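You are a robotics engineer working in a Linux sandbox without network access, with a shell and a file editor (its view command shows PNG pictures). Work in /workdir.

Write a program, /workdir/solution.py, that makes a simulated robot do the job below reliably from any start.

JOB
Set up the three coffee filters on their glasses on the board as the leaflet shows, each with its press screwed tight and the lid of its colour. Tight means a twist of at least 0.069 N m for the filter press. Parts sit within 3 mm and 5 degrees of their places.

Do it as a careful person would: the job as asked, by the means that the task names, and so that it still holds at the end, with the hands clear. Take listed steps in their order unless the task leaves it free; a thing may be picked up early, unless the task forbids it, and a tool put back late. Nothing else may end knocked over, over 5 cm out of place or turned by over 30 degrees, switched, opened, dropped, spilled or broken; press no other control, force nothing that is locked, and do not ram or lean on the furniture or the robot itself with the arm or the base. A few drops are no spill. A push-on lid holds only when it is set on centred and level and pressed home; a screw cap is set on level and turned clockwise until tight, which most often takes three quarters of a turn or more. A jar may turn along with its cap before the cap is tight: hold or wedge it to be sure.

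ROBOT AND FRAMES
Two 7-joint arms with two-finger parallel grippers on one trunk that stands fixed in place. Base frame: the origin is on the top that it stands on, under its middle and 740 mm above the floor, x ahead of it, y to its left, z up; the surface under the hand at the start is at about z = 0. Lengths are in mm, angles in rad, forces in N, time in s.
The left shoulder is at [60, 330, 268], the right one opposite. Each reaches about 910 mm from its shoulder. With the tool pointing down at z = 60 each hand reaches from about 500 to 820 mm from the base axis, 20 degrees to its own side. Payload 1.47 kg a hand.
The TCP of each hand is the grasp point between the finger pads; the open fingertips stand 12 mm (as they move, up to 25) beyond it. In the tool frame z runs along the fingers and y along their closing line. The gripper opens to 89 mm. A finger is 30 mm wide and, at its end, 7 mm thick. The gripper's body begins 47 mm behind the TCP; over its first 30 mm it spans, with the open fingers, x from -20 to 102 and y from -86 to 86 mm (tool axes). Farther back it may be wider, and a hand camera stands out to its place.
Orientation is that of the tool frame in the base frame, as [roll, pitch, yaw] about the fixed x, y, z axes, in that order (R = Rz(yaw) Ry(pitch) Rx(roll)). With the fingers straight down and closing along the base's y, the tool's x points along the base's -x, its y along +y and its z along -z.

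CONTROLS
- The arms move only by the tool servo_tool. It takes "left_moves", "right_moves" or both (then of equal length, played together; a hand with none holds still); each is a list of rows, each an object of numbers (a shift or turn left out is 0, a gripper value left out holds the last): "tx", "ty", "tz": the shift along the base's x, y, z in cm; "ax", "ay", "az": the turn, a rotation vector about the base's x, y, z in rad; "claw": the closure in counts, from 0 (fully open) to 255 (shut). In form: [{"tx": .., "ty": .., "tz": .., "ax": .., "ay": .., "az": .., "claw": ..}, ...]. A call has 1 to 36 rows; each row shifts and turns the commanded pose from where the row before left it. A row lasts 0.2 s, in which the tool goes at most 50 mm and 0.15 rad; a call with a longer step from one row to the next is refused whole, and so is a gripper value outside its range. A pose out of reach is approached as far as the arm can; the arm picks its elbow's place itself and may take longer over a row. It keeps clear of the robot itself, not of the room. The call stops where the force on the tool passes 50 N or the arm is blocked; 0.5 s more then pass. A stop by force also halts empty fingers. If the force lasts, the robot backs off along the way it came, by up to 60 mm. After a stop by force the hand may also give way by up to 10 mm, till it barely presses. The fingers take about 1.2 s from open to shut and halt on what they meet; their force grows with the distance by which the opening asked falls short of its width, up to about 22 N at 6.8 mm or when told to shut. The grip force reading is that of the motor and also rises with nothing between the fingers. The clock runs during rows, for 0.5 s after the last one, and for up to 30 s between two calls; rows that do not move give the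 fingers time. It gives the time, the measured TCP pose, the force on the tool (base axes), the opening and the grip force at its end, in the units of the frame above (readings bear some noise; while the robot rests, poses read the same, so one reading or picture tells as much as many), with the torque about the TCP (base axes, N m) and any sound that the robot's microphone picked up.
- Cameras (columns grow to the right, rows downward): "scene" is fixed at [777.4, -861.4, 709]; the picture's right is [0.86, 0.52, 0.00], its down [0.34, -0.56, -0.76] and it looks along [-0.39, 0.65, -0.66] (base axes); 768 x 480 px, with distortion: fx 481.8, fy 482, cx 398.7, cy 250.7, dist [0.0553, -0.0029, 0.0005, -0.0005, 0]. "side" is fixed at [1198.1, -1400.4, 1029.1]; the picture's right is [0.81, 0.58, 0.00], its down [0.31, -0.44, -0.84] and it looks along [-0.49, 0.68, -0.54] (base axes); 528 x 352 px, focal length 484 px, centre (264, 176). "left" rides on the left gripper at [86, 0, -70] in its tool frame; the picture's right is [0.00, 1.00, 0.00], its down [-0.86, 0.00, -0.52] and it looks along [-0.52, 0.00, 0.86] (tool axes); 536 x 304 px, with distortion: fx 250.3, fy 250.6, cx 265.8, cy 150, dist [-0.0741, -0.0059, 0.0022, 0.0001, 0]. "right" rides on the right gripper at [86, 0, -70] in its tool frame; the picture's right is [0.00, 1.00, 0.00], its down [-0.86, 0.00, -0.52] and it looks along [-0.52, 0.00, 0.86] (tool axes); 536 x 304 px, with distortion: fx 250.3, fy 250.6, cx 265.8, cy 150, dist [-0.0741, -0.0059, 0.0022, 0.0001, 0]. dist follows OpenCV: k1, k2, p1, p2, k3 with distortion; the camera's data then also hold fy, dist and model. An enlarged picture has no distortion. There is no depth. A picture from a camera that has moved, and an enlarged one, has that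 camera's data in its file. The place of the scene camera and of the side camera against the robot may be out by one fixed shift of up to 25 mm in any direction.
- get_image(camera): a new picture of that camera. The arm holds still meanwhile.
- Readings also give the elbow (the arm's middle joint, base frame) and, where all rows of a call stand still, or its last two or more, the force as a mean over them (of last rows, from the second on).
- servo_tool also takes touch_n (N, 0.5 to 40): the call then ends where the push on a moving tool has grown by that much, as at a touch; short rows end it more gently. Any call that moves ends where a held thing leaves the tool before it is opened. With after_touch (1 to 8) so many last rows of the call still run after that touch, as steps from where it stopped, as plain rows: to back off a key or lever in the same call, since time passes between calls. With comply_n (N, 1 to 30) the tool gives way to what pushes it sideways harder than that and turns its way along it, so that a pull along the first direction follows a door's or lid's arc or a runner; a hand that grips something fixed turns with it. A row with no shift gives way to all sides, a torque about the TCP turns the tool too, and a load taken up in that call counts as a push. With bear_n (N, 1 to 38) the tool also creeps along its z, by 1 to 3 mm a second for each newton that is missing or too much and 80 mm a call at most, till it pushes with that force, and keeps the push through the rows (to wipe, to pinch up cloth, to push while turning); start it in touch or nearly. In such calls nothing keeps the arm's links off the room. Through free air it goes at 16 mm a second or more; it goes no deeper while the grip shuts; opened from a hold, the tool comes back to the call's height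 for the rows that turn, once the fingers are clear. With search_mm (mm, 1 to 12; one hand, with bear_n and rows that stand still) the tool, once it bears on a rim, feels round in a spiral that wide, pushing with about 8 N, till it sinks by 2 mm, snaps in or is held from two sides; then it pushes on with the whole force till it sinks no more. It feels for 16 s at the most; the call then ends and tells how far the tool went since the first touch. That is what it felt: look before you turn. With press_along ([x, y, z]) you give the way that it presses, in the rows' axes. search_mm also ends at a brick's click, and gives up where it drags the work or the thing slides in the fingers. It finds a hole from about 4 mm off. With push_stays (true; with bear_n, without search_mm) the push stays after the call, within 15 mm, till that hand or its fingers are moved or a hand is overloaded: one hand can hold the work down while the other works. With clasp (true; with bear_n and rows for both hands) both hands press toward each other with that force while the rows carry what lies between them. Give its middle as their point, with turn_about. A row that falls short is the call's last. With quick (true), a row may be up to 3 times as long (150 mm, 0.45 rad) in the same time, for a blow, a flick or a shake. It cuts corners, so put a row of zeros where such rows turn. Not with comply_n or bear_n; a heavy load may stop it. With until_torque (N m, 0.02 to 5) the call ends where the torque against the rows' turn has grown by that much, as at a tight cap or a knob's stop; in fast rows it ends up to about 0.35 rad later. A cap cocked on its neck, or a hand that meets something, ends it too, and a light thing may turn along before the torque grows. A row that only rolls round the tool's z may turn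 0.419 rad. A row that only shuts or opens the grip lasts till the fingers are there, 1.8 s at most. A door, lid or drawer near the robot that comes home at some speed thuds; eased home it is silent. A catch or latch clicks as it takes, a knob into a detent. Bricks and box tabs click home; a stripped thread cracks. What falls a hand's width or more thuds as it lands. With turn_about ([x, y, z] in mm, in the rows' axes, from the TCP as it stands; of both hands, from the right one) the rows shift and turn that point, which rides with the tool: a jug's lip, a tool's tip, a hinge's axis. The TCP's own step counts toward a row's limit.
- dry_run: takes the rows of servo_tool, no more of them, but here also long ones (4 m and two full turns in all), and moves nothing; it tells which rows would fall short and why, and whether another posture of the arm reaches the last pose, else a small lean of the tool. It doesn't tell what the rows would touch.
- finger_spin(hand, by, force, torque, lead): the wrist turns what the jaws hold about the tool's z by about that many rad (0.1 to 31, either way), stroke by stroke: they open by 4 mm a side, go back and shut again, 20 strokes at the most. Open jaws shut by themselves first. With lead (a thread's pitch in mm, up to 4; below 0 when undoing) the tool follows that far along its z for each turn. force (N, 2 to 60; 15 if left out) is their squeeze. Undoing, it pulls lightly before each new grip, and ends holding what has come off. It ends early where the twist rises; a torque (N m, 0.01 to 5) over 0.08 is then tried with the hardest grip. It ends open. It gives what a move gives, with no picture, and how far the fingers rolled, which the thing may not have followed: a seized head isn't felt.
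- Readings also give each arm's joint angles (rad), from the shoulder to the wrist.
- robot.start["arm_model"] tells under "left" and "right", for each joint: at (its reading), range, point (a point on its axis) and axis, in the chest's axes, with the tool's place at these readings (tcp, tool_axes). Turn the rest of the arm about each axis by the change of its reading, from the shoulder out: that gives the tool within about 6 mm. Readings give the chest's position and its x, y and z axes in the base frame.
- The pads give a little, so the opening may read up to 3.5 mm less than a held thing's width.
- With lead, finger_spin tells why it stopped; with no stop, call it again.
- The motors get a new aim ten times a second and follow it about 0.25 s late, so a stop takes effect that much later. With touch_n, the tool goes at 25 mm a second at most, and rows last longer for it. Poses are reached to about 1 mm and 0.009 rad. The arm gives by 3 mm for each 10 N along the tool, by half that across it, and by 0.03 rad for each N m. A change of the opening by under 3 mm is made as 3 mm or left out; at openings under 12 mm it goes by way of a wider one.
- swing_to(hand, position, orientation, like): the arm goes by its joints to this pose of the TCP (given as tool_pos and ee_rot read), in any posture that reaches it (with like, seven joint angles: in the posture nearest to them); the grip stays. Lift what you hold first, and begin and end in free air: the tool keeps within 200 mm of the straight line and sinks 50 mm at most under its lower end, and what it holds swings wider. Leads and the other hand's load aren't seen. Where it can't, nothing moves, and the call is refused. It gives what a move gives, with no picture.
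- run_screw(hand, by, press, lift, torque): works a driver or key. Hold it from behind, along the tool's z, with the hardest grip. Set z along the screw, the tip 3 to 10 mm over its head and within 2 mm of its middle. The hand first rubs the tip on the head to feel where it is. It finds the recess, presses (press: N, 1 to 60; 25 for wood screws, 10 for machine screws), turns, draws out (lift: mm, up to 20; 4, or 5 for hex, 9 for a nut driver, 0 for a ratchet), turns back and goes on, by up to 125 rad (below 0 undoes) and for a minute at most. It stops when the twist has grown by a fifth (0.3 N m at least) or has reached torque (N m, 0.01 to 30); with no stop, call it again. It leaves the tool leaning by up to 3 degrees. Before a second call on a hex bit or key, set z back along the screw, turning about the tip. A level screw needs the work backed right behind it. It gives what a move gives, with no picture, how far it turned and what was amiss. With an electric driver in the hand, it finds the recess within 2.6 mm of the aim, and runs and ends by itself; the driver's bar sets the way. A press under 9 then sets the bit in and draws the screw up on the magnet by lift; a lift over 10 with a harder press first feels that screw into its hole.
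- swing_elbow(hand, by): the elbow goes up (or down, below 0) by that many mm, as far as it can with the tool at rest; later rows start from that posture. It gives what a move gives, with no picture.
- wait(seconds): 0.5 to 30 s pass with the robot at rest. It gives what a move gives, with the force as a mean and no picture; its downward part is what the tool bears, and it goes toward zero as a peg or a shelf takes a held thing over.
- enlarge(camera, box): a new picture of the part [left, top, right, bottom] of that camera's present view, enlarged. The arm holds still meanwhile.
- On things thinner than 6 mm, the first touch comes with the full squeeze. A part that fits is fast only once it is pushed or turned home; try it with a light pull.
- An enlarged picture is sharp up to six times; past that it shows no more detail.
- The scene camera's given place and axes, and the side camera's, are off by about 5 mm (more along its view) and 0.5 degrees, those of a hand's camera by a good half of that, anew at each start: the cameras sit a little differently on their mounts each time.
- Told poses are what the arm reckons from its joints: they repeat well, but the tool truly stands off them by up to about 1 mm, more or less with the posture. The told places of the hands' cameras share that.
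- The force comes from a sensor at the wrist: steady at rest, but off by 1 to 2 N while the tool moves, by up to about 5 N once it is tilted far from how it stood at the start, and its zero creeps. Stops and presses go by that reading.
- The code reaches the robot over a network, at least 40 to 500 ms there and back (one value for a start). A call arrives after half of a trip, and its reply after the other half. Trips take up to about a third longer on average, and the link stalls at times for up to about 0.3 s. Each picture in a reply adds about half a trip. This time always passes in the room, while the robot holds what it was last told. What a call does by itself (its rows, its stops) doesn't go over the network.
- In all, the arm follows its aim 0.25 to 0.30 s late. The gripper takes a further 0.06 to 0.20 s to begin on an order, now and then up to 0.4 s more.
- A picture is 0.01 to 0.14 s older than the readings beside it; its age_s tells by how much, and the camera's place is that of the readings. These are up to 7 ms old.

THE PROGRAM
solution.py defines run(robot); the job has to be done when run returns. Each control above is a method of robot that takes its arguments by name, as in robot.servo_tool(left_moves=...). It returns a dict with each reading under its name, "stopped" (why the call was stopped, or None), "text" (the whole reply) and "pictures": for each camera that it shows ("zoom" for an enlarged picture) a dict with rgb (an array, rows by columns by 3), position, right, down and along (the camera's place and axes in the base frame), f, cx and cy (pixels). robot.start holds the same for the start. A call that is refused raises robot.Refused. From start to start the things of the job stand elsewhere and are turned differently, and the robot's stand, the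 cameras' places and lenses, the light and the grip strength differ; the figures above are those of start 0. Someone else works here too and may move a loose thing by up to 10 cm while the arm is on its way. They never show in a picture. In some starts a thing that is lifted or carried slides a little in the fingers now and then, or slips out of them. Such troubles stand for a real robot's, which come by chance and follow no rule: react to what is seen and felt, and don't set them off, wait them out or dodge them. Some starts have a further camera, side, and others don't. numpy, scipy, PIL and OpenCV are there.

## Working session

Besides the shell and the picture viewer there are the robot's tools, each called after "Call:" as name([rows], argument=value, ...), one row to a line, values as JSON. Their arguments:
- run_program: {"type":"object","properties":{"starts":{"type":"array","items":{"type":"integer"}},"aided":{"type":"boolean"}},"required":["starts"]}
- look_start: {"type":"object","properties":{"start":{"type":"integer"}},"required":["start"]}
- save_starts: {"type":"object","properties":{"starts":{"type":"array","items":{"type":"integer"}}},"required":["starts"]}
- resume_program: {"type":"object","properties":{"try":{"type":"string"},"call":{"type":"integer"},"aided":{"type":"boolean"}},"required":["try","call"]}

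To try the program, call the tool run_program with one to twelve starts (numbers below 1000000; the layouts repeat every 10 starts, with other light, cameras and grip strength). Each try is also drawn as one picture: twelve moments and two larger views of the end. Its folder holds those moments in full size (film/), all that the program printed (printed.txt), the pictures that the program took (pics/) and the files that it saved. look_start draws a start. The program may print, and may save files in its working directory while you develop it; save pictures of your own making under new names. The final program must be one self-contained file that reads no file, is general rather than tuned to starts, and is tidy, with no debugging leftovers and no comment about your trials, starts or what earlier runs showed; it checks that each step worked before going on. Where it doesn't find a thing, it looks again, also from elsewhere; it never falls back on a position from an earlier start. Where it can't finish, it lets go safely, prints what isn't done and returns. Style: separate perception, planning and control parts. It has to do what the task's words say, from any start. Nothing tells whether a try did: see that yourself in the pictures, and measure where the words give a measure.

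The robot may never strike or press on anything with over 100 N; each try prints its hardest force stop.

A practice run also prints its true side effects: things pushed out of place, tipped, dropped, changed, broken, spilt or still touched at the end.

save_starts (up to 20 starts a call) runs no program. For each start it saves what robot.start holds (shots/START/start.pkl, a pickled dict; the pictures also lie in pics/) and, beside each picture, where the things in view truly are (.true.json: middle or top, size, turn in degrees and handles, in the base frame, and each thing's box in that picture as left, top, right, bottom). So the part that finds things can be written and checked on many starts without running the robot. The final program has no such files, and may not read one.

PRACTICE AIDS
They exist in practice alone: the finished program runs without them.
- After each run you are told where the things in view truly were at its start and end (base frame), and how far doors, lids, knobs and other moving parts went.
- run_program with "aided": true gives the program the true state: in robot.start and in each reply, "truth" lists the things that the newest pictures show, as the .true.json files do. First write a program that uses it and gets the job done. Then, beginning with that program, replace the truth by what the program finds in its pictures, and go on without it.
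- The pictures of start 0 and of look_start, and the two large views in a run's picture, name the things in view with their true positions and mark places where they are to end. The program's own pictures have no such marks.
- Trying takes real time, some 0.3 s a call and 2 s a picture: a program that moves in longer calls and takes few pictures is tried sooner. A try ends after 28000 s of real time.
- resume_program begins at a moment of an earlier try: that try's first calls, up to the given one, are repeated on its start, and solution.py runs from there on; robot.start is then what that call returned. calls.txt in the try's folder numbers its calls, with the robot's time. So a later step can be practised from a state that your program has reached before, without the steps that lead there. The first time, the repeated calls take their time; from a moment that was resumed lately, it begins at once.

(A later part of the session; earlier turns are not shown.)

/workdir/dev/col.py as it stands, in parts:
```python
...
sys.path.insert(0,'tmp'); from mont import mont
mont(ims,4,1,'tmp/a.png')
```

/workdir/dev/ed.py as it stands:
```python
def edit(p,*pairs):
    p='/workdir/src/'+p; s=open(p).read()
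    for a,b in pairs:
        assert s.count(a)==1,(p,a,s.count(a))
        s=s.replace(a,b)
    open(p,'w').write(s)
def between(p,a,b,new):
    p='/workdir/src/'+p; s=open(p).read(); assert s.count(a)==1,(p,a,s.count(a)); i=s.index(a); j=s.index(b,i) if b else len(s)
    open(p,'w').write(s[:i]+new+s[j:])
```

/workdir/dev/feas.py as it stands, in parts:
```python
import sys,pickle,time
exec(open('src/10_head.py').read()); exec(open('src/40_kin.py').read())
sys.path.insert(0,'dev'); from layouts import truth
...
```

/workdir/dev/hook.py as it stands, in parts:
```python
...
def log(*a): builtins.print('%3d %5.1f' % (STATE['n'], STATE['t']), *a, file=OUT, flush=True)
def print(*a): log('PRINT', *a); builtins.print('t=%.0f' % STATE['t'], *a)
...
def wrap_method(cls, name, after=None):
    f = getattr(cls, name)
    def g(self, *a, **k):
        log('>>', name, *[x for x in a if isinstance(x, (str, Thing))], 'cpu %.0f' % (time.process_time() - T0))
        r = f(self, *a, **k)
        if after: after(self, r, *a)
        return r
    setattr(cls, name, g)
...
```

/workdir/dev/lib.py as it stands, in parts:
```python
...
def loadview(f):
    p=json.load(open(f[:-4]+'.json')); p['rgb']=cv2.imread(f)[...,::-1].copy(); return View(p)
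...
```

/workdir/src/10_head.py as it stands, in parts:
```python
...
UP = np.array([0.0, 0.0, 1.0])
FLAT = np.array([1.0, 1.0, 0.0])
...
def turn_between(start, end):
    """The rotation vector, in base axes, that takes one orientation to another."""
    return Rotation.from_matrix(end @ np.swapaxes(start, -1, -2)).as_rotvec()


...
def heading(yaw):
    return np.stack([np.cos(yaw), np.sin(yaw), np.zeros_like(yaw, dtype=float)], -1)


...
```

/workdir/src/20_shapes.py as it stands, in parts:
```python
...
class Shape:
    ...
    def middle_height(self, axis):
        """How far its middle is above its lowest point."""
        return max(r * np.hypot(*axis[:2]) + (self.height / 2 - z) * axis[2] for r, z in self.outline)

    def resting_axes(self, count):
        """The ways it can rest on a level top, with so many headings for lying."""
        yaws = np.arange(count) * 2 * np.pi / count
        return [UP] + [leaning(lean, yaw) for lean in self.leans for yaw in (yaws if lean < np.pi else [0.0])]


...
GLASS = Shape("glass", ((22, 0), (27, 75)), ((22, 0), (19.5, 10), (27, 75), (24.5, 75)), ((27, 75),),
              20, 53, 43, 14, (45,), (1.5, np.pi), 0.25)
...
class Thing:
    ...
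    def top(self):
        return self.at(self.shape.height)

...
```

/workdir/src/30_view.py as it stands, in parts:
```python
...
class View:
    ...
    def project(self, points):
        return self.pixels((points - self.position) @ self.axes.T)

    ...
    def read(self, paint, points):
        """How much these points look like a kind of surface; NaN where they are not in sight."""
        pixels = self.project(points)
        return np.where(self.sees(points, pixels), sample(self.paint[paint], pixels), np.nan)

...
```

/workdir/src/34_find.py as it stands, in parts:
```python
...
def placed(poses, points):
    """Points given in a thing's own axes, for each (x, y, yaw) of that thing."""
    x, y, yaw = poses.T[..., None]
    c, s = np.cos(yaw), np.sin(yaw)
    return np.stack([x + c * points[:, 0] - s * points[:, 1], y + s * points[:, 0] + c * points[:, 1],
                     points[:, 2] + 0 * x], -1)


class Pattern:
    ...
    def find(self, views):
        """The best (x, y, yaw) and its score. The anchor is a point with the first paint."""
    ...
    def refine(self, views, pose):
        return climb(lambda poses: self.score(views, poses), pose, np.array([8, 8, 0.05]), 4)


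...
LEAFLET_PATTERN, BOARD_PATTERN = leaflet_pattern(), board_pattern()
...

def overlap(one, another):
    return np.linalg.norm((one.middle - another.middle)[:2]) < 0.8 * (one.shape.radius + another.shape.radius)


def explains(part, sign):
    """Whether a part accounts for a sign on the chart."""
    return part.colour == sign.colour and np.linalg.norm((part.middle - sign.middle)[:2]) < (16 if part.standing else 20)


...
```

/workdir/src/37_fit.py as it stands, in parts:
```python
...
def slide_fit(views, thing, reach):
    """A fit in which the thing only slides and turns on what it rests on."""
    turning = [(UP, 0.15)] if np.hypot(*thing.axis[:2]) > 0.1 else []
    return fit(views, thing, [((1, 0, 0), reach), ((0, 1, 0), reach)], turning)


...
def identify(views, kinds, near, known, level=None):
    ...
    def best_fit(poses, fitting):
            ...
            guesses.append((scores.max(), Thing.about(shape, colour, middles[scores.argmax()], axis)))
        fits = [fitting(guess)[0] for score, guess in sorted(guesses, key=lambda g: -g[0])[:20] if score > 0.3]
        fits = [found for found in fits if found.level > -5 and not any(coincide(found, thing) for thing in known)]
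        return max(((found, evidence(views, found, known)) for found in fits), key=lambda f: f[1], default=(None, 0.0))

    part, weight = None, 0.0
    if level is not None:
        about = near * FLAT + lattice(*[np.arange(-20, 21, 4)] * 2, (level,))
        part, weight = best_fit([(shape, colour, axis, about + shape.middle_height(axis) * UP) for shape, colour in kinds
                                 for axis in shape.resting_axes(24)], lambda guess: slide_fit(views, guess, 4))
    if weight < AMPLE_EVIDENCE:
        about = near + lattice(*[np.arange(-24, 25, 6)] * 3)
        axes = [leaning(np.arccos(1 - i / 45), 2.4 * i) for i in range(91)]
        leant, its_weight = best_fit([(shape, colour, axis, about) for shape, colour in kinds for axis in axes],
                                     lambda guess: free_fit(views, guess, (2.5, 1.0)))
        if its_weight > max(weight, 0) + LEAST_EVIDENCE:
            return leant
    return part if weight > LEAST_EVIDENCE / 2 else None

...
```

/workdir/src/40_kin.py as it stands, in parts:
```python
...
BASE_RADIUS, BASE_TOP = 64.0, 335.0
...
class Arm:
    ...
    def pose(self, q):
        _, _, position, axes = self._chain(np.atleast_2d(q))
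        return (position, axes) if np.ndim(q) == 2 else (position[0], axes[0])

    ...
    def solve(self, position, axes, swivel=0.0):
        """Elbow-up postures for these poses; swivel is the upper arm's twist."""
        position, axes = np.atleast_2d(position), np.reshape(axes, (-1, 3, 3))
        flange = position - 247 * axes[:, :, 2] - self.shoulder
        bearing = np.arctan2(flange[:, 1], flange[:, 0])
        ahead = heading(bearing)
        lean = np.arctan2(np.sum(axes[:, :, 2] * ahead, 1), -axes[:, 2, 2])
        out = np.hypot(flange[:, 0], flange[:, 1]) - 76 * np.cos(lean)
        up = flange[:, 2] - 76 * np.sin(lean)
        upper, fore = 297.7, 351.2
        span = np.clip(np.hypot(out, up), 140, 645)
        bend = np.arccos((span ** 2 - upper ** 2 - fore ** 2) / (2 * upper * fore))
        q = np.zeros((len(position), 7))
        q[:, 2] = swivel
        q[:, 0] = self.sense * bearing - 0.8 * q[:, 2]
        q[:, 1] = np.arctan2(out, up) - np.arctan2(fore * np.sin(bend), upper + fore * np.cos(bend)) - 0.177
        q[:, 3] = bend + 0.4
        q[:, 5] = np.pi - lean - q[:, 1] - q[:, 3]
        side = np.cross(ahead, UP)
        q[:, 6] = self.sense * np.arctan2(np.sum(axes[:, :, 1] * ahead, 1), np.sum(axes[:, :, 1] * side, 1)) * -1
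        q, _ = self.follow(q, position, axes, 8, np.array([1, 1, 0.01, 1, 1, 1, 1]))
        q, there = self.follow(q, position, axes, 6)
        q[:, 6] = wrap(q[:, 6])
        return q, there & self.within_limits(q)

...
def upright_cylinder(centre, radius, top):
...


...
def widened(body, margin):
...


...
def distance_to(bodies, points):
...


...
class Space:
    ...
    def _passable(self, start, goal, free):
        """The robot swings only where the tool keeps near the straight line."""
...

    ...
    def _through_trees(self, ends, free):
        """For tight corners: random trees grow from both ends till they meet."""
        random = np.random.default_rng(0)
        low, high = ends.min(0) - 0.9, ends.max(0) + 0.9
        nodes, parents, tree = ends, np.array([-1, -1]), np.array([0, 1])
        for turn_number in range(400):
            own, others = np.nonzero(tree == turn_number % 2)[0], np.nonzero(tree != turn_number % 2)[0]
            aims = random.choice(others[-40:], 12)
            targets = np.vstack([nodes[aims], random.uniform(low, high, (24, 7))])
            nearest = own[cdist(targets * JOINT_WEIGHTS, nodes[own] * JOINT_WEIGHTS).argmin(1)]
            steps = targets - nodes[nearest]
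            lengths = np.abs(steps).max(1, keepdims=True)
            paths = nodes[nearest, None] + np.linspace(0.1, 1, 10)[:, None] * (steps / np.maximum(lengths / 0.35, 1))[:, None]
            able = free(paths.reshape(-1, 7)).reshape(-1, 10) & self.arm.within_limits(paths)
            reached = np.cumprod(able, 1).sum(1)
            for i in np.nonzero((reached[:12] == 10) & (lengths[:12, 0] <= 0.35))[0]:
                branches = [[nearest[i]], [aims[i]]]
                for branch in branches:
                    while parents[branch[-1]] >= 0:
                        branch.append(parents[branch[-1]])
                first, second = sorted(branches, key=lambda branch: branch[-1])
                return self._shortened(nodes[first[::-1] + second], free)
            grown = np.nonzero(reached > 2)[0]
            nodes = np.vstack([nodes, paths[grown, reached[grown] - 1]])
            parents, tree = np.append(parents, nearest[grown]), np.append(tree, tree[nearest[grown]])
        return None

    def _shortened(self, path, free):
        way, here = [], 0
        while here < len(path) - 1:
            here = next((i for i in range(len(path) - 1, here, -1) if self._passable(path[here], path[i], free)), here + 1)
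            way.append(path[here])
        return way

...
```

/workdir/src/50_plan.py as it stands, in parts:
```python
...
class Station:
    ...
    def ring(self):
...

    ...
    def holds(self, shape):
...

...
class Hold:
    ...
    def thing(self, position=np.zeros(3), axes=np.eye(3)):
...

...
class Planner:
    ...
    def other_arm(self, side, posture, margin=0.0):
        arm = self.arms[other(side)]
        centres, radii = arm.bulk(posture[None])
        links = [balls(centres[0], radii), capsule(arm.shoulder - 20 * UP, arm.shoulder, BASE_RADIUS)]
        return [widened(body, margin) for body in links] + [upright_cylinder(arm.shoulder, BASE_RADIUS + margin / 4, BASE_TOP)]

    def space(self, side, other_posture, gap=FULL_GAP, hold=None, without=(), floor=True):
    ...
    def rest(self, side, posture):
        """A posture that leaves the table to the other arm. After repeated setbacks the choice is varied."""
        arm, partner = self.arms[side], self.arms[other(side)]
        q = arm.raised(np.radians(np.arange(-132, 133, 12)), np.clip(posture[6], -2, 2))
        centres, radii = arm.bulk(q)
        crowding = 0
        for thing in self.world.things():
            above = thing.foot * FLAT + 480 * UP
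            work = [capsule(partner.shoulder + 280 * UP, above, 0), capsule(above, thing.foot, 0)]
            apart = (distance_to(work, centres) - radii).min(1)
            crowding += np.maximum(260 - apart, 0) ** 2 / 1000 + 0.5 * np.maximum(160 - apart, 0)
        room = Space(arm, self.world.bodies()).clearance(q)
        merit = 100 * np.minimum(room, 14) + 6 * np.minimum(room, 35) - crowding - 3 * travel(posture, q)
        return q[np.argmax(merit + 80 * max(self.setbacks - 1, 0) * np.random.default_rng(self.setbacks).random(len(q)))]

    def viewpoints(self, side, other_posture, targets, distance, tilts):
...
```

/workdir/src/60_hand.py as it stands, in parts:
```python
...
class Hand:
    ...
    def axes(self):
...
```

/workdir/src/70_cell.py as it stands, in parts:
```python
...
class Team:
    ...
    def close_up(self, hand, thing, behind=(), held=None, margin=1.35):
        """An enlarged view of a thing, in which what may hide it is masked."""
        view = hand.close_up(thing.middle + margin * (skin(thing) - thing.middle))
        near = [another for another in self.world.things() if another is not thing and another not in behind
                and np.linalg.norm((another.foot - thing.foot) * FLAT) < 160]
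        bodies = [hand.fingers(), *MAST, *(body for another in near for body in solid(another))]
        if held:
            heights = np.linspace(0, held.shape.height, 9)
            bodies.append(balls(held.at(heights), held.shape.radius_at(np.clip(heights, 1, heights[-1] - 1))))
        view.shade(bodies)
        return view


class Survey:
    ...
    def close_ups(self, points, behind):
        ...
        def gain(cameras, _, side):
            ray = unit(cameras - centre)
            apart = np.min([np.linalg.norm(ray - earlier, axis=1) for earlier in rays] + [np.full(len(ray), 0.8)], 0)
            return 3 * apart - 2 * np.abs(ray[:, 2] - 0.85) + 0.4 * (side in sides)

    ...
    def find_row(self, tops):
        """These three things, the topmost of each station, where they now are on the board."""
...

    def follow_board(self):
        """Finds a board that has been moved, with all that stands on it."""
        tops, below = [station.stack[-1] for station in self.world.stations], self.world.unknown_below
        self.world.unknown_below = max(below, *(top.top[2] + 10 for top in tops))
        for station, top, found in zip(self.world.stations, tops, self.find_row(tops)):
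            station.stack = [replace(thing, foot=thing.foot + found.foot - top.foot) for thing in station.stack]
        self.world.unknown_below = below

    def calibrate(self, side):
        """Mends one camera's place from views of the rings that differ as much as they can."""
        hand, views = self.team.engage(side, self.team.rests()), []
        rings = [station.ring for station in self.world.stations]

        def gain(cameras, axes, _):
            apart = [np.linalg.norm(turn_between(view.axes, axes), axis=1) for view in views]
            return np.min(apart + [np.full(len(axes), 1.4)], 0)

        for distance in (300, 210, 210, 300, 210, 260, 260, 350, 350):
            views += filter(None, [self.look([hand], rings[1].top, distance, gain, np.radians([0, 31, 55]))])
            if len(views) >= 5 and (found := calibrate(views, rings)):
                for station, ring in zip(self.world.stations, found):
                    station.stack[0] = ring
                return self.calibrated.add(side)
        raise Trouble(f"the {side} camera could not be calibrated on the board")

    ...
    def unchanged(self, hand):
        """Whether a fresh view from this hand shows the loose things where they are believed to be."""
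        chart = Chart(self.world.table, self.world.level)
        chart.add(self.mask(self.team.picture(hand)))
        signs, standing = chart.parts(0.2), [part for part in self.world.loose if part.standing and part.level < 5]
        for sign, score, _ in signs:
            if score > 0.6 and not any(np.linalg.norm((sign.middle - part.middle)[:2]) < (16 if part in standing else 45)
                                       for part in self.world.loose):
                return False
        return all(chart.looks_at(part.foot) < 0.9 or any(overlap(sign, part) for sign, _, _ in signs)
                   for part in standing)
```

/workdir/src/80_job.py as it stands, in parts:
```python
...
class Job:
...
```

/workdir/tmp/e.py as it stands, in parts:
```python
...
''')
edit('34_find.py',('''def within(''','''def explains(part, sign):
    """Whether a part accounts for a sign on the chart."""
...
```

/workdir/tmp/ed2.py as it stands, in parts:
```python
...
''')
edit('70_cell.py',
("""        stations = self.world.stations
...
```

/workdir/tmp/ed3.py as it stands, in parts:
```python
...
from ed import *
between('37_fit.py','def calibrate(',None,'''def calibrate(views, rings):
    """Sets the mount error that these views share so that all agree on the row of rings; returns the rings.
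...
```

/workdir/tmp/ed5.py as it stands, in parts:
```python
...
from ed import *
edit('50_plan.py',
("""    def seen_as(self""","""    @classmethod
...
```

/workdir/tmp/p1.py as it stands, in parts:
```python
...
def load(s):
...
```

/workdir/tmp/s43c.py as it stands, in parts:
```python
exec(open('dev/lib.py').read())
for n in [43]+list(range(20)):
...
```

```bash
cd /workdir && python3 - <<'EOF'
exec(open('dev/ed.py').read())
between('70_cell.py','    def follow_board(self):','    def calibrate(self, side):','''    def follow_board(self):
        """Looks for the board; if it has been moved, so has all that stands on it."""
        tops = [station.stack[-1] for station in self.world.stations]
        self.world.unknown_below = max(GLASS.height, *(top.top[2] for top in tops)) + 10
        with suppress(Trouble):
            shifts = [found.foot - top.foot for top, found in zip(tops, self.find_row(tops))]
            if np.abs(shifts).max() > 4:
                for station, shift in zip(self.world.stations, shifts):
                    station.stack = [replace(thing, foot=thing.foot + shift) for thing in station.stack]
        self.world.unknown_below = GLASS.height + 10

''')
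edit('34_find.py',('''    return part.colour == sign.colour and np.linalg.norm((part.middle - sign.middle)[:2]) < (16 if part.standing else 20)
''','''    return part.colour == sign.colour and apart(part, sign) < (16 if part.standing else 20)
'''),('''def overlap(one, another):
    return np.linalg.norm((one.middle - another.middle)[:2]) < 0.8 * (one.shape.radius + another.shape.radius)
''','''def apart(one, another):
    """How far two things are from each other, as seen from above."""
    return np.linalg.norm((one.middle - another.middle)[:2])


def overlap(one, another):
    return apart(one, another) < 0.8 * (one.shape.radius + another.shape.radius)
'''))
edit('37_fit.py',('''        part, weight = best_fit([(shape, colour, axis, about + shape.middle_height(axis) * UP) for shape, colour in kinds
                                 for axis in shape.resting_axes(24)], lambda guess: slide_fit(views, guess, 4))
''','''        resting = [(shape, colour, axis, about + shape.middle_height(axis) * UP)
                   for shape, colour in kinds for axis in shape.resting_axes(24)]
        part, weight = best_fit(resting, lambda guess: slide_fit(views, guess, 4))
'''))
edit('40_kin.py',('''            paths = nodes[nearest, None] + np.linspace(0.1, 1, 10)[:, None] * (steps / np.maximum(lengths / 0.35, 1))[:, None]
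''','''            steps /= np.maximum(lengths / 0.35, 1)
            paths = nodes[nearest, None] + np.linspace(0.1, 1, 10)[:, None] * steps[:, None]
'''),('''            here = next((i for i in range(len(path) - 1, here, -1) if self._passable(path[here], path[i], free)), here + 1)
''','''            farther = range(len(path) - 1, here, -1)
            here = next((i for i in farther if self._passable(path[here], path[i], free)), here + 1)
'''),('''        q[:, 6] = self.sense * np.arctan2(np.sum(axes[:, :, 1] * ahead, 1), np.sum(axes[:, :, 1] * side, 1)) * -1
''','''        q[:, 6] = -self.sense * np.arctan2(np.sum(axes[:, :, 1] * ahead, 1), np.sum(axes[:, :, 1] * side, 1))
'''))
edit('50_plan.py',('''        return [widened(body, margin) for body in links] + [upright_cylinder(arm.shoulder, BASE_RADIUS + margin / 4, BASE_TOP)]
''','''        base = upright_cylinder(arm.shoulder, BASE_RADIUS + margin / 4, BASE_TOP)
        return [widened(body, margin) for body in links] + [base]
'''),('''            apart = (distance_to(work, centres) - radii).min(1)
            crowding += np.maximum(260 - apart, 0) ** 2 / 1000 + 0.5 * np.maximum(160 - apart, 0)
''','''            leeway = (distance_to(work, centres) - radii).min(1)
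            crowding += np.maximum(260 - leeway, 0) ** 2 / 1000 + 0.5 * np.maximum(160 - leeway, 0)
'''),('''        return q[np.argmax(merit + 80 * max(self.setbacks - 1, 0) * np.random.default_rng(self.setbacks).random(len(q)))]
''','''        chance = 80 * max(self.setbacks - 1, 0) * np.random.default_rng(self.setbacks).random(len(q))
        return q[np.argmax(merit + chance)]
'''))
edit('70_cell.py',('''            if score > 0.6 and not any(np.linalg.norm((sign.middle - part.middle)[:2]) < (16 if part in standing else 45)
                                       for part in self.world.loose):
''','''            if score > 0.6 and all(apart(sign, part) > (16 if part in standing else 45) for part in self.world.loose):
'''),('''            apart = np.min([np.linalg.norm(ray - earlier, axis=1) for earlier in rays] + [np.full(len(ray), 0.8)], 0)
            return 3 * apart -''','''            novelty = np.min([np.linalg.norm(ray - earlier, axis=1) for earlier in rays] + [np.full(len(ray), 0.8)], 0)
            return 3 * novelty -'''),('''            apart = [np.linalg.norm(turn_between(view.axes, axes), axis=1) for view in views]
            return np.min(apart + [np.full(len(axes), 1.4)], 0)''','''            novelty = [np.linalg.norm(turn_between(view.axes, axes), axis=1) for view in views]
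            return np.min(novelty + [np.full(len(axes), 1.4)], 0)'''),
('''                and np.linalg.norm((another.foot - thing.foot) * FLAT) < 160]''','''                and apart(another, thing) < 160]'''))
EOF
awk 'length>120{print FILENAME": "FNR": "length}' src/*.py
cat > dev/x_board.py <<'EOF'


# ---- practice harness: the believed board is shifted before some placings, as if the real one had been moved ----
_put = Job.put
PUTS = Counter()
def put(self, station):
    key = self.load.part.shape.name, sum(not s.holds(self.load.part.shape) for s in self.world.stations)
    PUTS[key] += 1
    if key in WHEN and PUTS[key] == 1:
        d = WHEN[key] * heading(self.world.leaflet.yaw + 1.0 + 2.0 * len(PUTS))
        log('PRINT shifted', key, d)
        for s in self.world.stations: s.stack = [replace(t, foot=t.foot + d) for t in s.stack]
    return _put(self, station)
Job.put = put
wrap_method(Survey, 'follow_board', lambda s, r: log('PRINT followed', [st.ring.foot for st in s.world.stations]))
WHEN = {('glass', 3): 70, ('cup', 3): 45, ('press', 2): 60, ('lid', 2): 30}
EOF
./build.sh dev/x_board.py
```

```text
2486 solution.py
```

Call:
run_program(starts=[45,46], aided=true)

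```text
start 45: the program ran to its end; ended at 1425 s after 833 calls; force stops 1, the hardest at 62 N; side effects: none; picture: runs/041_start45/film.png
truly, at the start (base frame, mm): serving board middle [396.0, -35.0, 14.0], turned -155.0 degrees; small glass middle [612.0, -95.0, 38.0], turned -164.0 degrees; red filter cup middle [178.0, -162.0, 27.0], turned -172.0 degrees; red filter lid middle [741.0, 103.0, 21.0], turned -169.0 degrees; small glass middle [712.0, -62.0, 38.0], turned 163.0 degrees; gold filter cup middle [14.0, -208.0, 27.0], turned -178.0 degrees; gold filter lid middle [495.0, 140.0, 21.0], turned -158.0 degrees; small glass middle [812.0, -83.0, 38.0], turned -171.0 degrees; blue filter cup middle [181.0, -54.0, 27.0], turned 173.0 degrees; blue filter lid middle [828.0, 71.0, 21.0], turned 149.0 degrees; filter press middle [200.0, 62.0, 23.0], turned 173.0 degrees; filter press middle [97.0, -7.0, 23.0], turned 148.0 degrees; filter press middle [-3.0, -110.0, 23.0], turned -142.0 degrees; leaflet middle [440.0, -325.0, 133.0], turned -178.0 degrees
truly, at the end (base frame, mm): serving board middle [396.0, -35.0, 14.0], turned -155.0 degrees; small glass middle [395.0, -34.0, 58.0], turned -71.0 degrees; red filter cup middle [481.0, 5.0, 116.0], turned -101.0 degrees; red filter lid middle [480.0, 5.0, 158.0], turned 130.0 degrees; small glass middle [481.0, 5.0, 58.0], turned -127.0 degrees; gold filter cup middle [394.0, -34.0, 116.0], turned 165.0 degrees; gold filter lid middle [394.0, -34.0, 158.0], turned 177.0 degrees; small glass middle [308.0, -75.0, 58.0], turned 23.0 degrees; blue filter cup middle [309.0, -75.0, 116.0], turned -165.0 degrees; blue filter lid middle [309.0, -74.0, 158.0], turned 16.0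 degrees; filter press middle [481.0, 5.0, 134.0], turned 81.0 degrees; filter press middle [309.0, -75.0, 134.0], turned -163.0 degrees; filter press middle [394.0, -34.0, 134.0], turned -113.0 degrees; leaflet middle [440.0, -325.0, 133.0], turned -178.0 degrees
t=27 Setback: the right arm was stopped: stopped (right hand): the force on the tool passed its limit at 62 N (the readings are from after the stop); the commanded pose is now the measured one
t=144 Setback: the gold ring is not where it was
t=376 Setback: the glass is not where it was
t=799 Setback: the gold cup is not where it was
t=1234 Setback: the gold cup is not where it was
t=1425 The three filters are set up.

start 46: the program ran to its end; ended at 2274 s after 1299 calls; force stops 0; side effects: none; picture: runs/041_start46/film.png
truly, at the start (base frame, mm): serving board middle [292.0, 297.0, 14.0], turned -150.0 degrees; small glass middle [492.0, 388.0, 38.0], turned -141.0 degrees; red filter cup middle [112.0, 27.0, 27.0], turned -134.0 degrees; red filter lid middle [355.0, 525.0, 21.0], turned -145.0 degrees; small glass middle [617.0, 372.0, 38.0], turned -156.0 degrees; gold filter cup middle [121.0, -113.0, 27.0], turned -146.0 degrees; gold filter lid middle [436.0, 447.0, 21.0], turned -116.0 degrees; small glass middle [650.0, 497.0, 38.0], turned -163.0 degrees; blue filter cup middle [214.0, 59.0, 27.0], turned -154.0 degrees; blue filter lid middle [582.0, 590.0, 21.0], turned -150.0 degrees; filter press middle [136.0, 160.0, 23.0], turned -151.0 degrees; filter press middle [22.0, 160.0, 23.0], turned -143.0 degrees; filter press middle [79.0, -49.0, 23.0], turned -125.0 degrees; leaflet middle [436.0, 61.0, 133.0], turned -135.0 degrees
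truly, at the end (base frame, mm): serving board middle [292.0, 297.0, 14.0], turned -150.0 degrees; small glass middle [293.0, 297.0, 58.0], turned -73.0 degrees; red filter cup middle [377.0, 345.0, 116.0], turned -104.0 degrees; red filter lid middle [376.0, 344.0, 158.0], turned -109.0 degrees; small glass middle [211.0, 249.0, 58.0], turned -38.0 degrees; gold filter cup middle [293.0, 297.0, 116.0], turned 59.0 degrees; gold filter lid middle [293.0, 297.0, 158.0], turned 71.0 degrees; small glass middle [376.0, 345.0, 58.0], turned -62.0 degrees; blue filter cup middle [211.0, 248.0, 116.0], turned 34.0 degrees; blue filter lid middle [212.0, 248.0, 158.0], turned 90.0 degrees; filter press middle [377.0, 345.0, 134.0], turned 162.0 degrees; leaflet middle [436.0, 61.0, 133.0], turned -135.0 degrees
t=104 Setback: the gold ring is not where it was
t=217 Setback: the gold ring is not where it was
t=366 Setback: the gold ring is not where it was
t=500 Setback: things on the table have moved
t=652 Setback: the gold ring is not where it was
t=861 Setback: the gold ring is not where it was
t=1137 Setback: a glass is missing
t=1274 Setback: the glass is not where it was
t=1623 Setback: the gold cup is not where it was
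t=2043 Setback: the gold cup is not where it was
t=2274 The three filters are set up.
```

```bash
cd /workdir; head -24 runs/041_start45/out.txt | cut -c1-200; python3 - <<'EOF'
import pickle, numpy as np
np.set_printoptions(precision=2, suppress=True, linewidth=200)
LOG, FITS = pickle.load(open('runs/041_start45/log.pkl','rb'))
for i,(side,c,k,r) in enumerate(LOG[:34]):
    if c=='swing_to': print(i+1, side, np.array(k['position']).round(), np.array(k['like']), np.array(r[side+'_joint angles']), r[side+'_elbow'], r['stopped'] and 'STOP')
print(LOG[0][3]['left_joint angles'], LOG[0][3]['right_joint angles'])
EOF
ls runs/041_start45/film
```

```text
  1   2.1    l servo  [426.4 179.3 379.6] F [-0.2 -0.1  0.3] Tz 0.00 gap 88.7  
  2   4.3    r servo  [ 442.6 -134.3  380.3] F [0.1 0.  0.1] Tz -0.01 gap 88.7  
  2   4.3 >> find_board cpu 0
  2   4.3 >> find_leaflet cpu 0
  4   8.3    r swing  [ -26.2 -105.8  423.3] F [-0.1  0.3 -0.1] Tz 0.02 gap 88.7  
  5   9.8    r swing  [-213.8 -177.1  528.3] F [-0.2 -0.2  0.3] Tz -0.03 gap 88.7  
  6  11.8    r swing  [-247.7 -450.9  360.1] F [ 0.  -0.2 -0.2] Tz 0.00 gap 88.7  
 10  19.7    r swing  [-128.8 -171.2  431.9] F [ 0.  -0.1 -0.1] Tz 0.00 gap 88.7  
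 11  20.9    r swing  [-107.7 -139.5  474.2] F [-0.1  0.   0.1] Tz -0.01 gap 88.7  
 12  23.4    r swing  [ 283.4 -259.5  541.9] F [0.1 0.  0.2] Tz 0.01 gap 88.7  
 13  25.6    r swing  [ 171.3 -459.4  531. ] F [ 0.1 -0.1  0.2] Tz 0.00 gap 88.7  
 14  27.0    r swing  [ 131.8 -487.6  529.4] F [-0.6  1.2  0.8] Tz -0.06 gap 88.7 stopped (right hand): the force on the tool passed its limit at 62 N (the readings are from after the stop); t ['stops
 14  27.0 PRINT Setback: the right arm was stopped: stopped (right hand): the force on the tool passed its limit at 62 N (the readings are from after the stop); the commanded pose is now the measured 
 14  27.0 >> let_go cpu 3
 14  27.0 >> find_board cpu 3
 14  27.0 >> find_leaflet cpu 3
 16  32.1    r swing  [ 327.5 -125.   345.5] F [ 0.1 -0.1  0.2] Tz 0.00 gap 88.7  ['stops so far: 1, the hardest at 62 N']
 18  33.4 ['red', 'gold', 'blue'] Leaflet(foot=array([ 433. , -232.5,    0. ]), yaw=np.float64(3.160342653589793))
 20  36.8    r swing  [420.  -58.3 316. ] F [0.2 0.  0.4] Tz 0.02 gap 88.7  ['stops so far: 1, the hardest at 62 N']
 22  38.2 >> calibrate left cpu 4
 23  41.5    r swing  [ 403.  -401.5  459.5] F [0.1 0.1 0.1] Tz -0.01 gap 88.7  ['stops so far: 1, the hardest at 62 N']
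 25  44.4    l swing  [334.6  -3.3 215.6] F [ 0.  -0.3  0.6] Tz 0.00 gap 88.7  ['stops so far: 1, the hardest at 62 N']
 28  48.4    l swing  [413.7  -4.4 133.6] F [ 0.2 -1.2  1.2] Tz -0.06 gap 88.7  ['stops so far: 1, the hardest at 62 N']
 31  52.8    l swing  [408.1 -21.9 180. ] F [-0.1 -0.2  0.4] Tz 0.00 gap 88.7  ['stops so far: 1, the hardest at 62 N']
4 right [ -26. -105.  424.] [ 2.12 -0.66 -0.5   2.1   0.38  1.85 -2.42] [ 2.09 -0.65 -0.47  2.1   0.39  1.86 -2.44] [150.0, -440.1, 529.1] None
5 right [-213. -177.  528.] [ 2.42 -0.69 -0.08  1.93  0.4   1.56 -2.47] [ 2.38 -0.68 -0.06  1.92  0.42  1.57 -2.49] [167.2, -427.0, 528.0] None
6 right [-248. -450.  360.] [ 2.18 -0.27  0.7   2.02  0.79  2.01 -2.35] [ 2.15 -0.28  0.72  2.02  0.8   2.02 -2.35] [53.9, -384.1, 561.0] None
10 right [-129. -171.  432.] [ 0.95 -0.94  0.63  1.87  0.48  2.19  0.29] [ 0.95 -0.94  0.63  1.87  0.48  2.18  0.3 ] [-88.1, -484.1, 475.1] None
11 right [-107. -140.  474.] [ 0.9  -0.97  0.53  1.82  0.47  2.08  0.35] [ 0.9  -0.96  0.53  1.82  0.48  2.09  0.34] [-95.0, -481.9, 472.0] None
12 right [ 283. -259.  542.] [-0.3  -0.87  0.03  1.92  0.5   1.81 -0.06] [-0.28 -0.86  0.02  1.92  0.5   1.8  -0.05] [-121.1, -277.0, 498.0] None
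13 right [ 171. -460.  531.] [-0.63 -0.89 -0.3   1.86  0.21  1.97  0.29] [-0.64 -0.89 -0.3   1.86  0.22  1.97  0.28] [-106.2, -224.8, 492.1] None
14 right [  13. -536.  516.] [-0.98 -0.91 -0.53  1.81  0.04  1.94  0.51] [-0.74 -0.91 -0.35  1.85  0.16  1.96  0.36] [-101.0, -207.1, 486.0] STOP
16 right [ 328. -125.  345.] [-0.2  -0.64  0.69  2.13  0.22  1.51 -1.71] [-0.14 -0.62  0.65  2.13  0.19  1.5  -1.68] [-70.0, -280.1, 531.0] None
20 right [419. -58. 316.] [ 0.44 -0.29 -0.    2.21  0.57  1.05 -1.38] [ 0.43 -0.29  0.01  2.21  0.56  1.06 -1.38] [30.0, -343.7, 564.0] None
23 right [ 402. -403.  460.] [-0.21 -0.33 -0.    1.7   0.    1.77 -1.38] [-0.2  -0.34 -0.    1.71  0.    1.77 -1.38] [14.0, -321.0, 561.9] None
25 left [335.  -3. 215.] [ 0.88 -0.11 -0.    2.2   0.    1.05 -2.79] [ 0.89 -0.11 -0.01  2.2  -0.01  1.06 -2.78] [74.0, 313.9, 565.1] None
28 left [413.  -5. 134.] [ 0.55  0.19  0.    2.16  0.71  0.91 -2.01] [ 0.55  0.18  0.01  2.16  0.7   0.91 -2.  ] [149.9, 274.3, 545.8] None
31 left [408. -22. 180.] [ 0.69  0.15 -0.    2.01  0.32  1.03 -0.81] [ 0.71  0.15 -0.03  2.01  0.33  1.03 -0.81] [134.0, 269.1, 549.9] None
32 left [414. -48. 138.] [0.82 0.26 0.   1.98 0.   0.9  0.3 ] [ 0.83  0.26 -0.01  1.98  0.    0.9   0.29] [146.0, 237.2, 538.0] None
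[0.679, -0.272, -0.239, 1.88, -0.065, 1.527, -2.691] [0.916, -0.159, -0.419, 2.129, -0.07, 1.159, -2.611]
00_0s.png
01_34s.png
02_88s.png
03_141s.png
04_226s.png
05_350s.png
06_550s.png
07_716s.png
08_881s.png
09_1030s.png
10_1272s.png
11_1425s.png
```

```bash
cd /workdir && grep -E "PRINT|>> (follow|review|put)|fit  gold ring|SITS" runs/041_start46/out.txt | cut -c1-170 | head -40
```

```text
 66 100.9 PRINT shifted ('glass', 3) [55.7 42.4  0. ]
 66 100.9 >> put cpu 11
 70 104.5 fit  gold ring moved [4.9 5.7 0. ] tilt 0.0 match 0.04 
 70 104.5 PRINT Setback: the gold ring is not where it was
 81 128.3 >> review_stations cpu 12
 92 139.7 SITS glass False [-0.3  5.  -2.8] lean 11.4 m 0.07 ev -37 err [-60.9  -2.4  19.5] tilt 0
128 213.1 >> put cpu 40
132 217.1 fit  gold ring moved [10.4  4.8  0. ] tilt 0.0 match 0.17 
132 217.1 PRINT Setback: the gold ring is not where it was
145 245.2 >> review_stations cpu 41
156 260.2 SITS glass False [ 8.2 -5.4 -3.2] lean 5.7 m 0.07 ev -40 err [-60.9  -2.4  19.5] tilt 0
204 362.1 >> put cpu 82
208 365.9 fit  gold ring moved [12.6  6.1  0. ] tilt 0.0 match 0.15 
208 365.9 PRINT Setback: the gold ring is not where it was
221 391.5 >> review_stations cpu 83
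232 403.0 SITS glass False [  6.1   2.7 -13. ] lean 1.0 m 0.20 ev -4 err [-60.9  -2.4  19.5] tilt 0
275 500.4 PRINT Setback: things on the table have moved
279 510.7 >> review_stations cpu 126
347 647.7 >> put cpu 174
352 652.3 fit  gold ring moved [2.5 4.8 0. ] tilt 0.0 match -0.03 
352 652.3 PRINT Setback: the gold ring is not where it was
366 680.3 >> review_stations cpu 176
377 690.3 SITS glass False [  7.9   3.6 -13.1] lean 3.0 m 0.17 ev -7 err [-60.9  -2.4  19.5] tilt 0
451 855.3 >> put cpu 238
456 860.9 fit  gold ring moved [10.6  8.8  0. ] tilt 0.0 match 0.06 
456 860.9 PRINT Setback: the gold ring is not where it was
472 891.6 >> review_stations cpu 240
483 902.2 >> follow_board cpu 240
487 907.4 PRINT followed [array([375.5, 343.6,  20. ]), array([292.5, 296.4,  20. ]), array([209.6, 249.7,  20. ])]
497 916.9 SITS glass False [ 2.1 -7.5  3.4] lean 8.5 m 0.32 ev -16 err [-116.5  -44.4   19.5] tilt 0
497 916.9 SITS glass False [11.1  2.5 -4.1] lean 16.4 m 0.33 ev -30 err [-199.5  -91.6   19.5] tilt 0
497 916.9 SITS glass False [-3.2  0.2 -3.1] lean 7.2 m 0.34 ev -18 err [-282.4 -138.3   19.5] tilt 0
574 1085.3 >> put cpu 312
579 1090.6 fit  gold ring moved [-2.2  0.9  0. ] tilt 0.0 match 0.60 
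598 1121.6 >> put cpu 315
602 1126.4 fit  gold ring moved [ 0. -1.  0.] tilt 0.0 match 0.56 
608 1137.0 PRINT Setback: a glass is missing
608 1137.0 >> review_stations cpu 316
619 1146.3 SITS glass True [ 1.9 -0.6 -1. ] lean 0.6 m 0.58 ev 45 err [-0.7  0.3 -0.5] tilt 0
619 1146.3 SITS glass True [ 0.2  0.6 -0.7] lean 0.3 m 0.60 ev 52 err [ 0.8 -0.9 -0.5] tilt 0
```

Call:
save_starts(starts=[45])

```text
shots/45: start.pkl, pics/000_scene.true.json, pics/000_right.true.json, pics/000_left.true.json, pics/000_side.true.json
```

```bash
cd /workdir && cat > tmp/s45.py <<'EOF'
exec(open('dev/lib.py').read())
fs=sorted(glob.glob('runs/041_start45/pics/0[01]*.png'))[:9]; print([os.path.basename(f) for f in fs])
ims=[]
for f in fs:
    if '000' in f: continue
    v=loadview(f); pose,s=LEAFLET_PATTERN.find([v]); print(f[-14:],pose,'%.2f'%s, 'true: %.2f'%LEAFLET_PATTERN.refine([v],np.array([436,-230,3.17]))[1])
    im=v.rgb[...,::-1].copy()
    for (paint,pts),c in zip(LEAFLET_PATTERN.patches,((0,0,255),(255,0,0))):
        for p in v.project(placed(pose[None],pts)[0]): cv2.circle(im,tuple(map(int,p)),1,c,-1)
    ims.append(cv2.resize(im,(640,400)))
cv2.imwrite('tmp/a.png',np.vstack([np.hstack(ims[:2]),np.hstack(ims[2:4])]))
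EOF
python3 tmp/s45.py
```

```text
['000_left.png', '000_right.png', '000_scene.png', '000_side.png', '003_scene.png', '009_right.png', '010_scene.png', '018_scene.png']
/003_scene.png [-176.08 -507.51    3.79] 0.60 true: 0.77
/009_right.png [ -549.38 -1195.6      1.18] 0.46 true: 0.00
/010_scene.png [-175.08 -505.51    3.78] 0.58 true: 0.77
/018_scene.png [ 448.   -215.49    3.19] 0.77 true: 0.77
```

View /workdir/tmp/a.png

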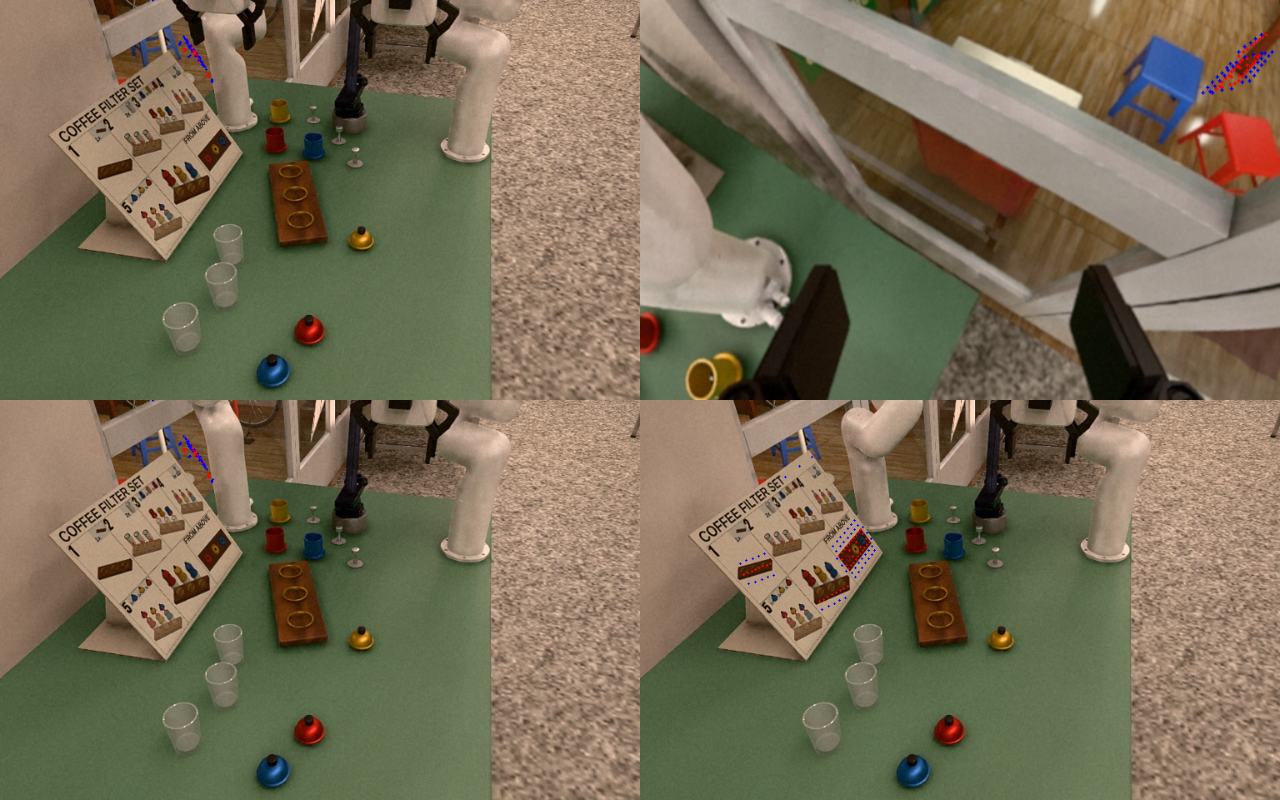

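Call:
save_starts(starts=[100,101,102,103,104,105,106,107,108,109,110,111,112,113,114,115,116,117,118,119])

```text
shots/100: start.pkl, pics/000_scene.true.json, pics/000_right.true.json, pics/000_left.true.json, pics/000_side.true.json
shots/101: start.pkl, pics/000_scene.true.json, pics/000_right.true.json, pics/000_left.true.json, pics/000_side.true.json
shots/102: start.pkl, pics/000_scene.true.json, pics/000_right.true.json, pics/000_left.true.json, pics/000_side.true.json
shots/103: start.pkl, pics/000_scene.true.json, pics/000_right.true.json, pics/000_left.true.json, pics/000_side.true.json
shots/104: start.pkl, pics/000_scene.true.json, pics/000_right.true.json, pics/000_left.true.json, pics/000_side.true.json
shots/105: start.pkl, pics/000_scene.true.json, pics/000_right.true.json, pics/000_left.true.json, pics/000_side.true.json
shots/106: start.pkl, pics/000_scene.true.json, pics/000_right.true.json, pics/000_left.true.json, pics/000_side.true.json
shots/107: start.pkl, pics/000_scene.true.json, pics/000_right.true.json, pics/000_left.true.json, pics/000_side.true.json
shots/108: start.pkl, pics/000_scene.true.json, pics/000_right.true.json, pics/000_left.true.json, pics/000_side.true.json
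shots/109: start.pkl, pics/000_scene.true.json, pics/000_right.true.json, pics/000_left.true.json, pics/000_side.true.json
shots/110: start.pkl, pics/000_scene.true.json, pics/000_right.true.json, pics/000_left.true.json, pics/000_side.true.json
shots/111: start.pkl, pics/000_scene.true.json, pics/000_right.true.json, pics/000_left.true.json, pics/000_side.true.json
shots/112: start.pkl, pics/000_scene.true.json, pics/000_right.true.json, pics/000_left.true.json, pics/000_side.true.json
shots/113: start.pkl, pics/000_scene.true.json, pics/000_right.true.json, pics/000_left.true.json, pics/000_side.true.json
shots/114: start.pkl, pics/000_scene.true.json, pics/000_right.true.json, pics/000_left.true.json, pics/000_side.true.json
shots/115: start.pkl, pics/000_scene.true.json, pics/000_right.true.json, pics/000_left.true.json, pics/000_side.true.json
start 116: the simulator could not run this start; take another
shots/117: start.pkl, pics/000_scene.true.json, pics/000_right.true.json, pics/000_left.true.json, pics/000_side.true.json
shots/118: start.pkl, pics/000_scene.true.json, pics/000_right.true.json, pics/000_left.true.json, pics/000_side.true.json
shots/119: start.pkl, pics/000_scene.true.json, pics/000_right.true.json, pics/000_left.true.json, pics/000_side.true.json
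```

Call:
save_starts(starts=[120,121,122,123,124,125,126,127,128,129,130,131,132,133,134,135,136,137,138,139])

```text
shots/120: start.pkl, pics/000_scene.true.json, pics/000_right.true.json, pics/000_left.true.json, pics/000_side.true.json
shots/121: start.pkl, pics/000_scene.true.json, pics/000_right.true.json, pics/000_left.true.json, pics/000_side.true.json
shots/122: start.pkl, pics/000_scene.true.json, pics/000_right.true.json, pics/000_left.true.json, pics/000_side.true.json
shots/123: start.pkl, pics/000_scene.true.json, pics/000_right.true.json, pics/000_left.true.json, pics/000_side.true.json
shots/124: start.pkl, pics/000_scene.true.json, pics/000_right.true.json, pics/000_left.true.json, pics/000_side.true.json
shots/125: start.pkl, pics/000_scene.true.json, pics/000_right.true.json, pics/000_left.true.json, pics/000_side.true.json
shots/126: start.pkl, pics/000_scene.true.json, pics/000_right.true.json, pics/000_left.true.json, pics/000_side.true.json
shots/127: start.pkl, pics/000_scene.true.json, pics/000_right.true.json, pics/000_left.true.json, pics/000_side.true.json
shots/128: start.pkl, pics/000_scene.true.json, pics/000_right.true.json, pics/000_left.true.json, pics/000_side.true.json
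shots/129: start.pkl, pics/000_scene.true.json, pics/000_right.true.json, pics/000_left.true.json, pics/000_side.true.json
shots/130: start.pkl, pics/000_scene.true.json, pics/000_right.true.json, pics/000_left.true.json, pics/000_side.true.json
shots/131: start.pkl, pics/000_scene.true.json, pics/000_right.true.json, pics/000_left.true.json, pics/000_side.true.json
shots/132: start.pkl, pics/000_scene.true.json, pics/000_right.true.json, pics/000_left.true.json, pics/000_side.true.json
shots/133: start.pkl, pics/000_scene.true.json, pics/000_right.true.json, pics/000_left.true.json, pics/000_side.true.json
shots/134: start.pkl, pics/000_scene.true.json, pics/000_right.true.json, pics/000_left.true.json, pics/000_side.true.json
shots/135: start.pkl, pics/000_scene.true.json, pics/000_right.true.json, pics/000_left.true.json, pics/000_side.true.json
shots/136: start.pkl, pics/000_scene.true.json, pics/000_right.true.json, pics/000_left.true.json, pics/000_side.true.json
shots/137: start.pkl, pics/000_scene.true.json, pics/000_right.true.json, pics/000_left.true.json, pics/000_side.true.json
shots/138: start.pkl, pics/000_scene.true.json, pics/000_right.true.json, pics/000_left.true.json, pics/000_side.true.json
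shots/139: start.pkl, pics/000_scene.true.json, pics/000_right.true.json, pics/000_left.true.json, pics/000_side.true.json
```

Call:
save_starts(starts=[140,141,142,143,144,145,146,147,148,149,150,151,152,153,154,155,156,157,158,159])

```text
shots/140: start.pkl, pics/000_scene.true.json, pics/000_right.true.json, pics/000_left.true.json, pics/000_side.true.json
shots/141: start.pkl, pics/000_scene.true.json, pics/000_right.true.json, pics/000_left.true.json, pics/000_side.true.json
shots/142: start.pkl, pics/000_scene.true.json, pics/000_right.true.json, pics/000_left.true.json, pics/000_side.true.json
shots/143: start.pkl, pics/000_scene.true.json, pics/000_right.true.json, pics/000_left.true.json, pics/000_side.true.json
shots/144: start.pkl, pics/000_scene.true.json, pics/000_right.true.json, pics/000_left.true.json, pics/000_side.true.json
shots/145: start.pkl, pics/000_scene.true.json, pics/000_right.true.json, pics/000_left.true.json, pics/000_side.true.json
shots/146: start.pkl, pics/000_scene.true.json, pics/000_right.true.json, pics/000_left.true.json, pics/000_side.true.json
shots/147: start.pkl, pics/000_scene.true.json, pics/000_right.true.json, pics/000_left.true.json, pics/000_side.true.json
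shots/148: start.pkl, pics/000_scene.true.json, pics/000_right.true.json, pics/000_left.true.json, pics/000_side.true.json
shots/149: start.pkl, pics/000_scene.true.json, pics/000_right.true.json, pics/000_left.true.json, pics/000_side.true.json
shots/150: start.pkl, pics/000_scene.true.json, pics/000_right.true.json, pics/000_left.true.json, pics/000_side.true.json
shots/151: start.pkl, pics/000_scene.true.json, pics/000_right.true.json, pics/000_left.true.json, pics/000_side.true.json
shots/152: start.pkl, pics/000_scene.true.json, pics/000_right.true.json, pics/000_left.true.json, pics/000_side.true.json
shots/153: start.pkl, pics/000_scene.true.json, pics/000_right.true.json, pics/000_left.true.json, pics/000_side.true.json
shots/154: start.pkl, pics/000_scene.true.json, pics/000_right.true.json, pics/000_left.true.json, pics/000_side.true.json
shots/155: start.pkl, pics/000_scene.true.json, pics/000_right.true.json, pics/000_left.true.json, pics/000_side.true.json
shots/156: start.pkl, pics/000_scene.true.json, pics/000_right.true.json, pics/000_left.true.json, pics/000_side.true.json
shots/157: start.pkl, pics/000_scene.true.json, pics/000_right.true.json, pics/000_left.true.json, pics/000_side.true.json
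shots/158: start.pkl, pics/000_scene.true.json, pics/000_right.true.json, pics/000_left.true.json, pics/000_side.true.json
shots/159: start.pkl, pics/000_scene.true.json, pics/000_right.true.json, pics/000_left.true.json, pics/000_side.true.json
```

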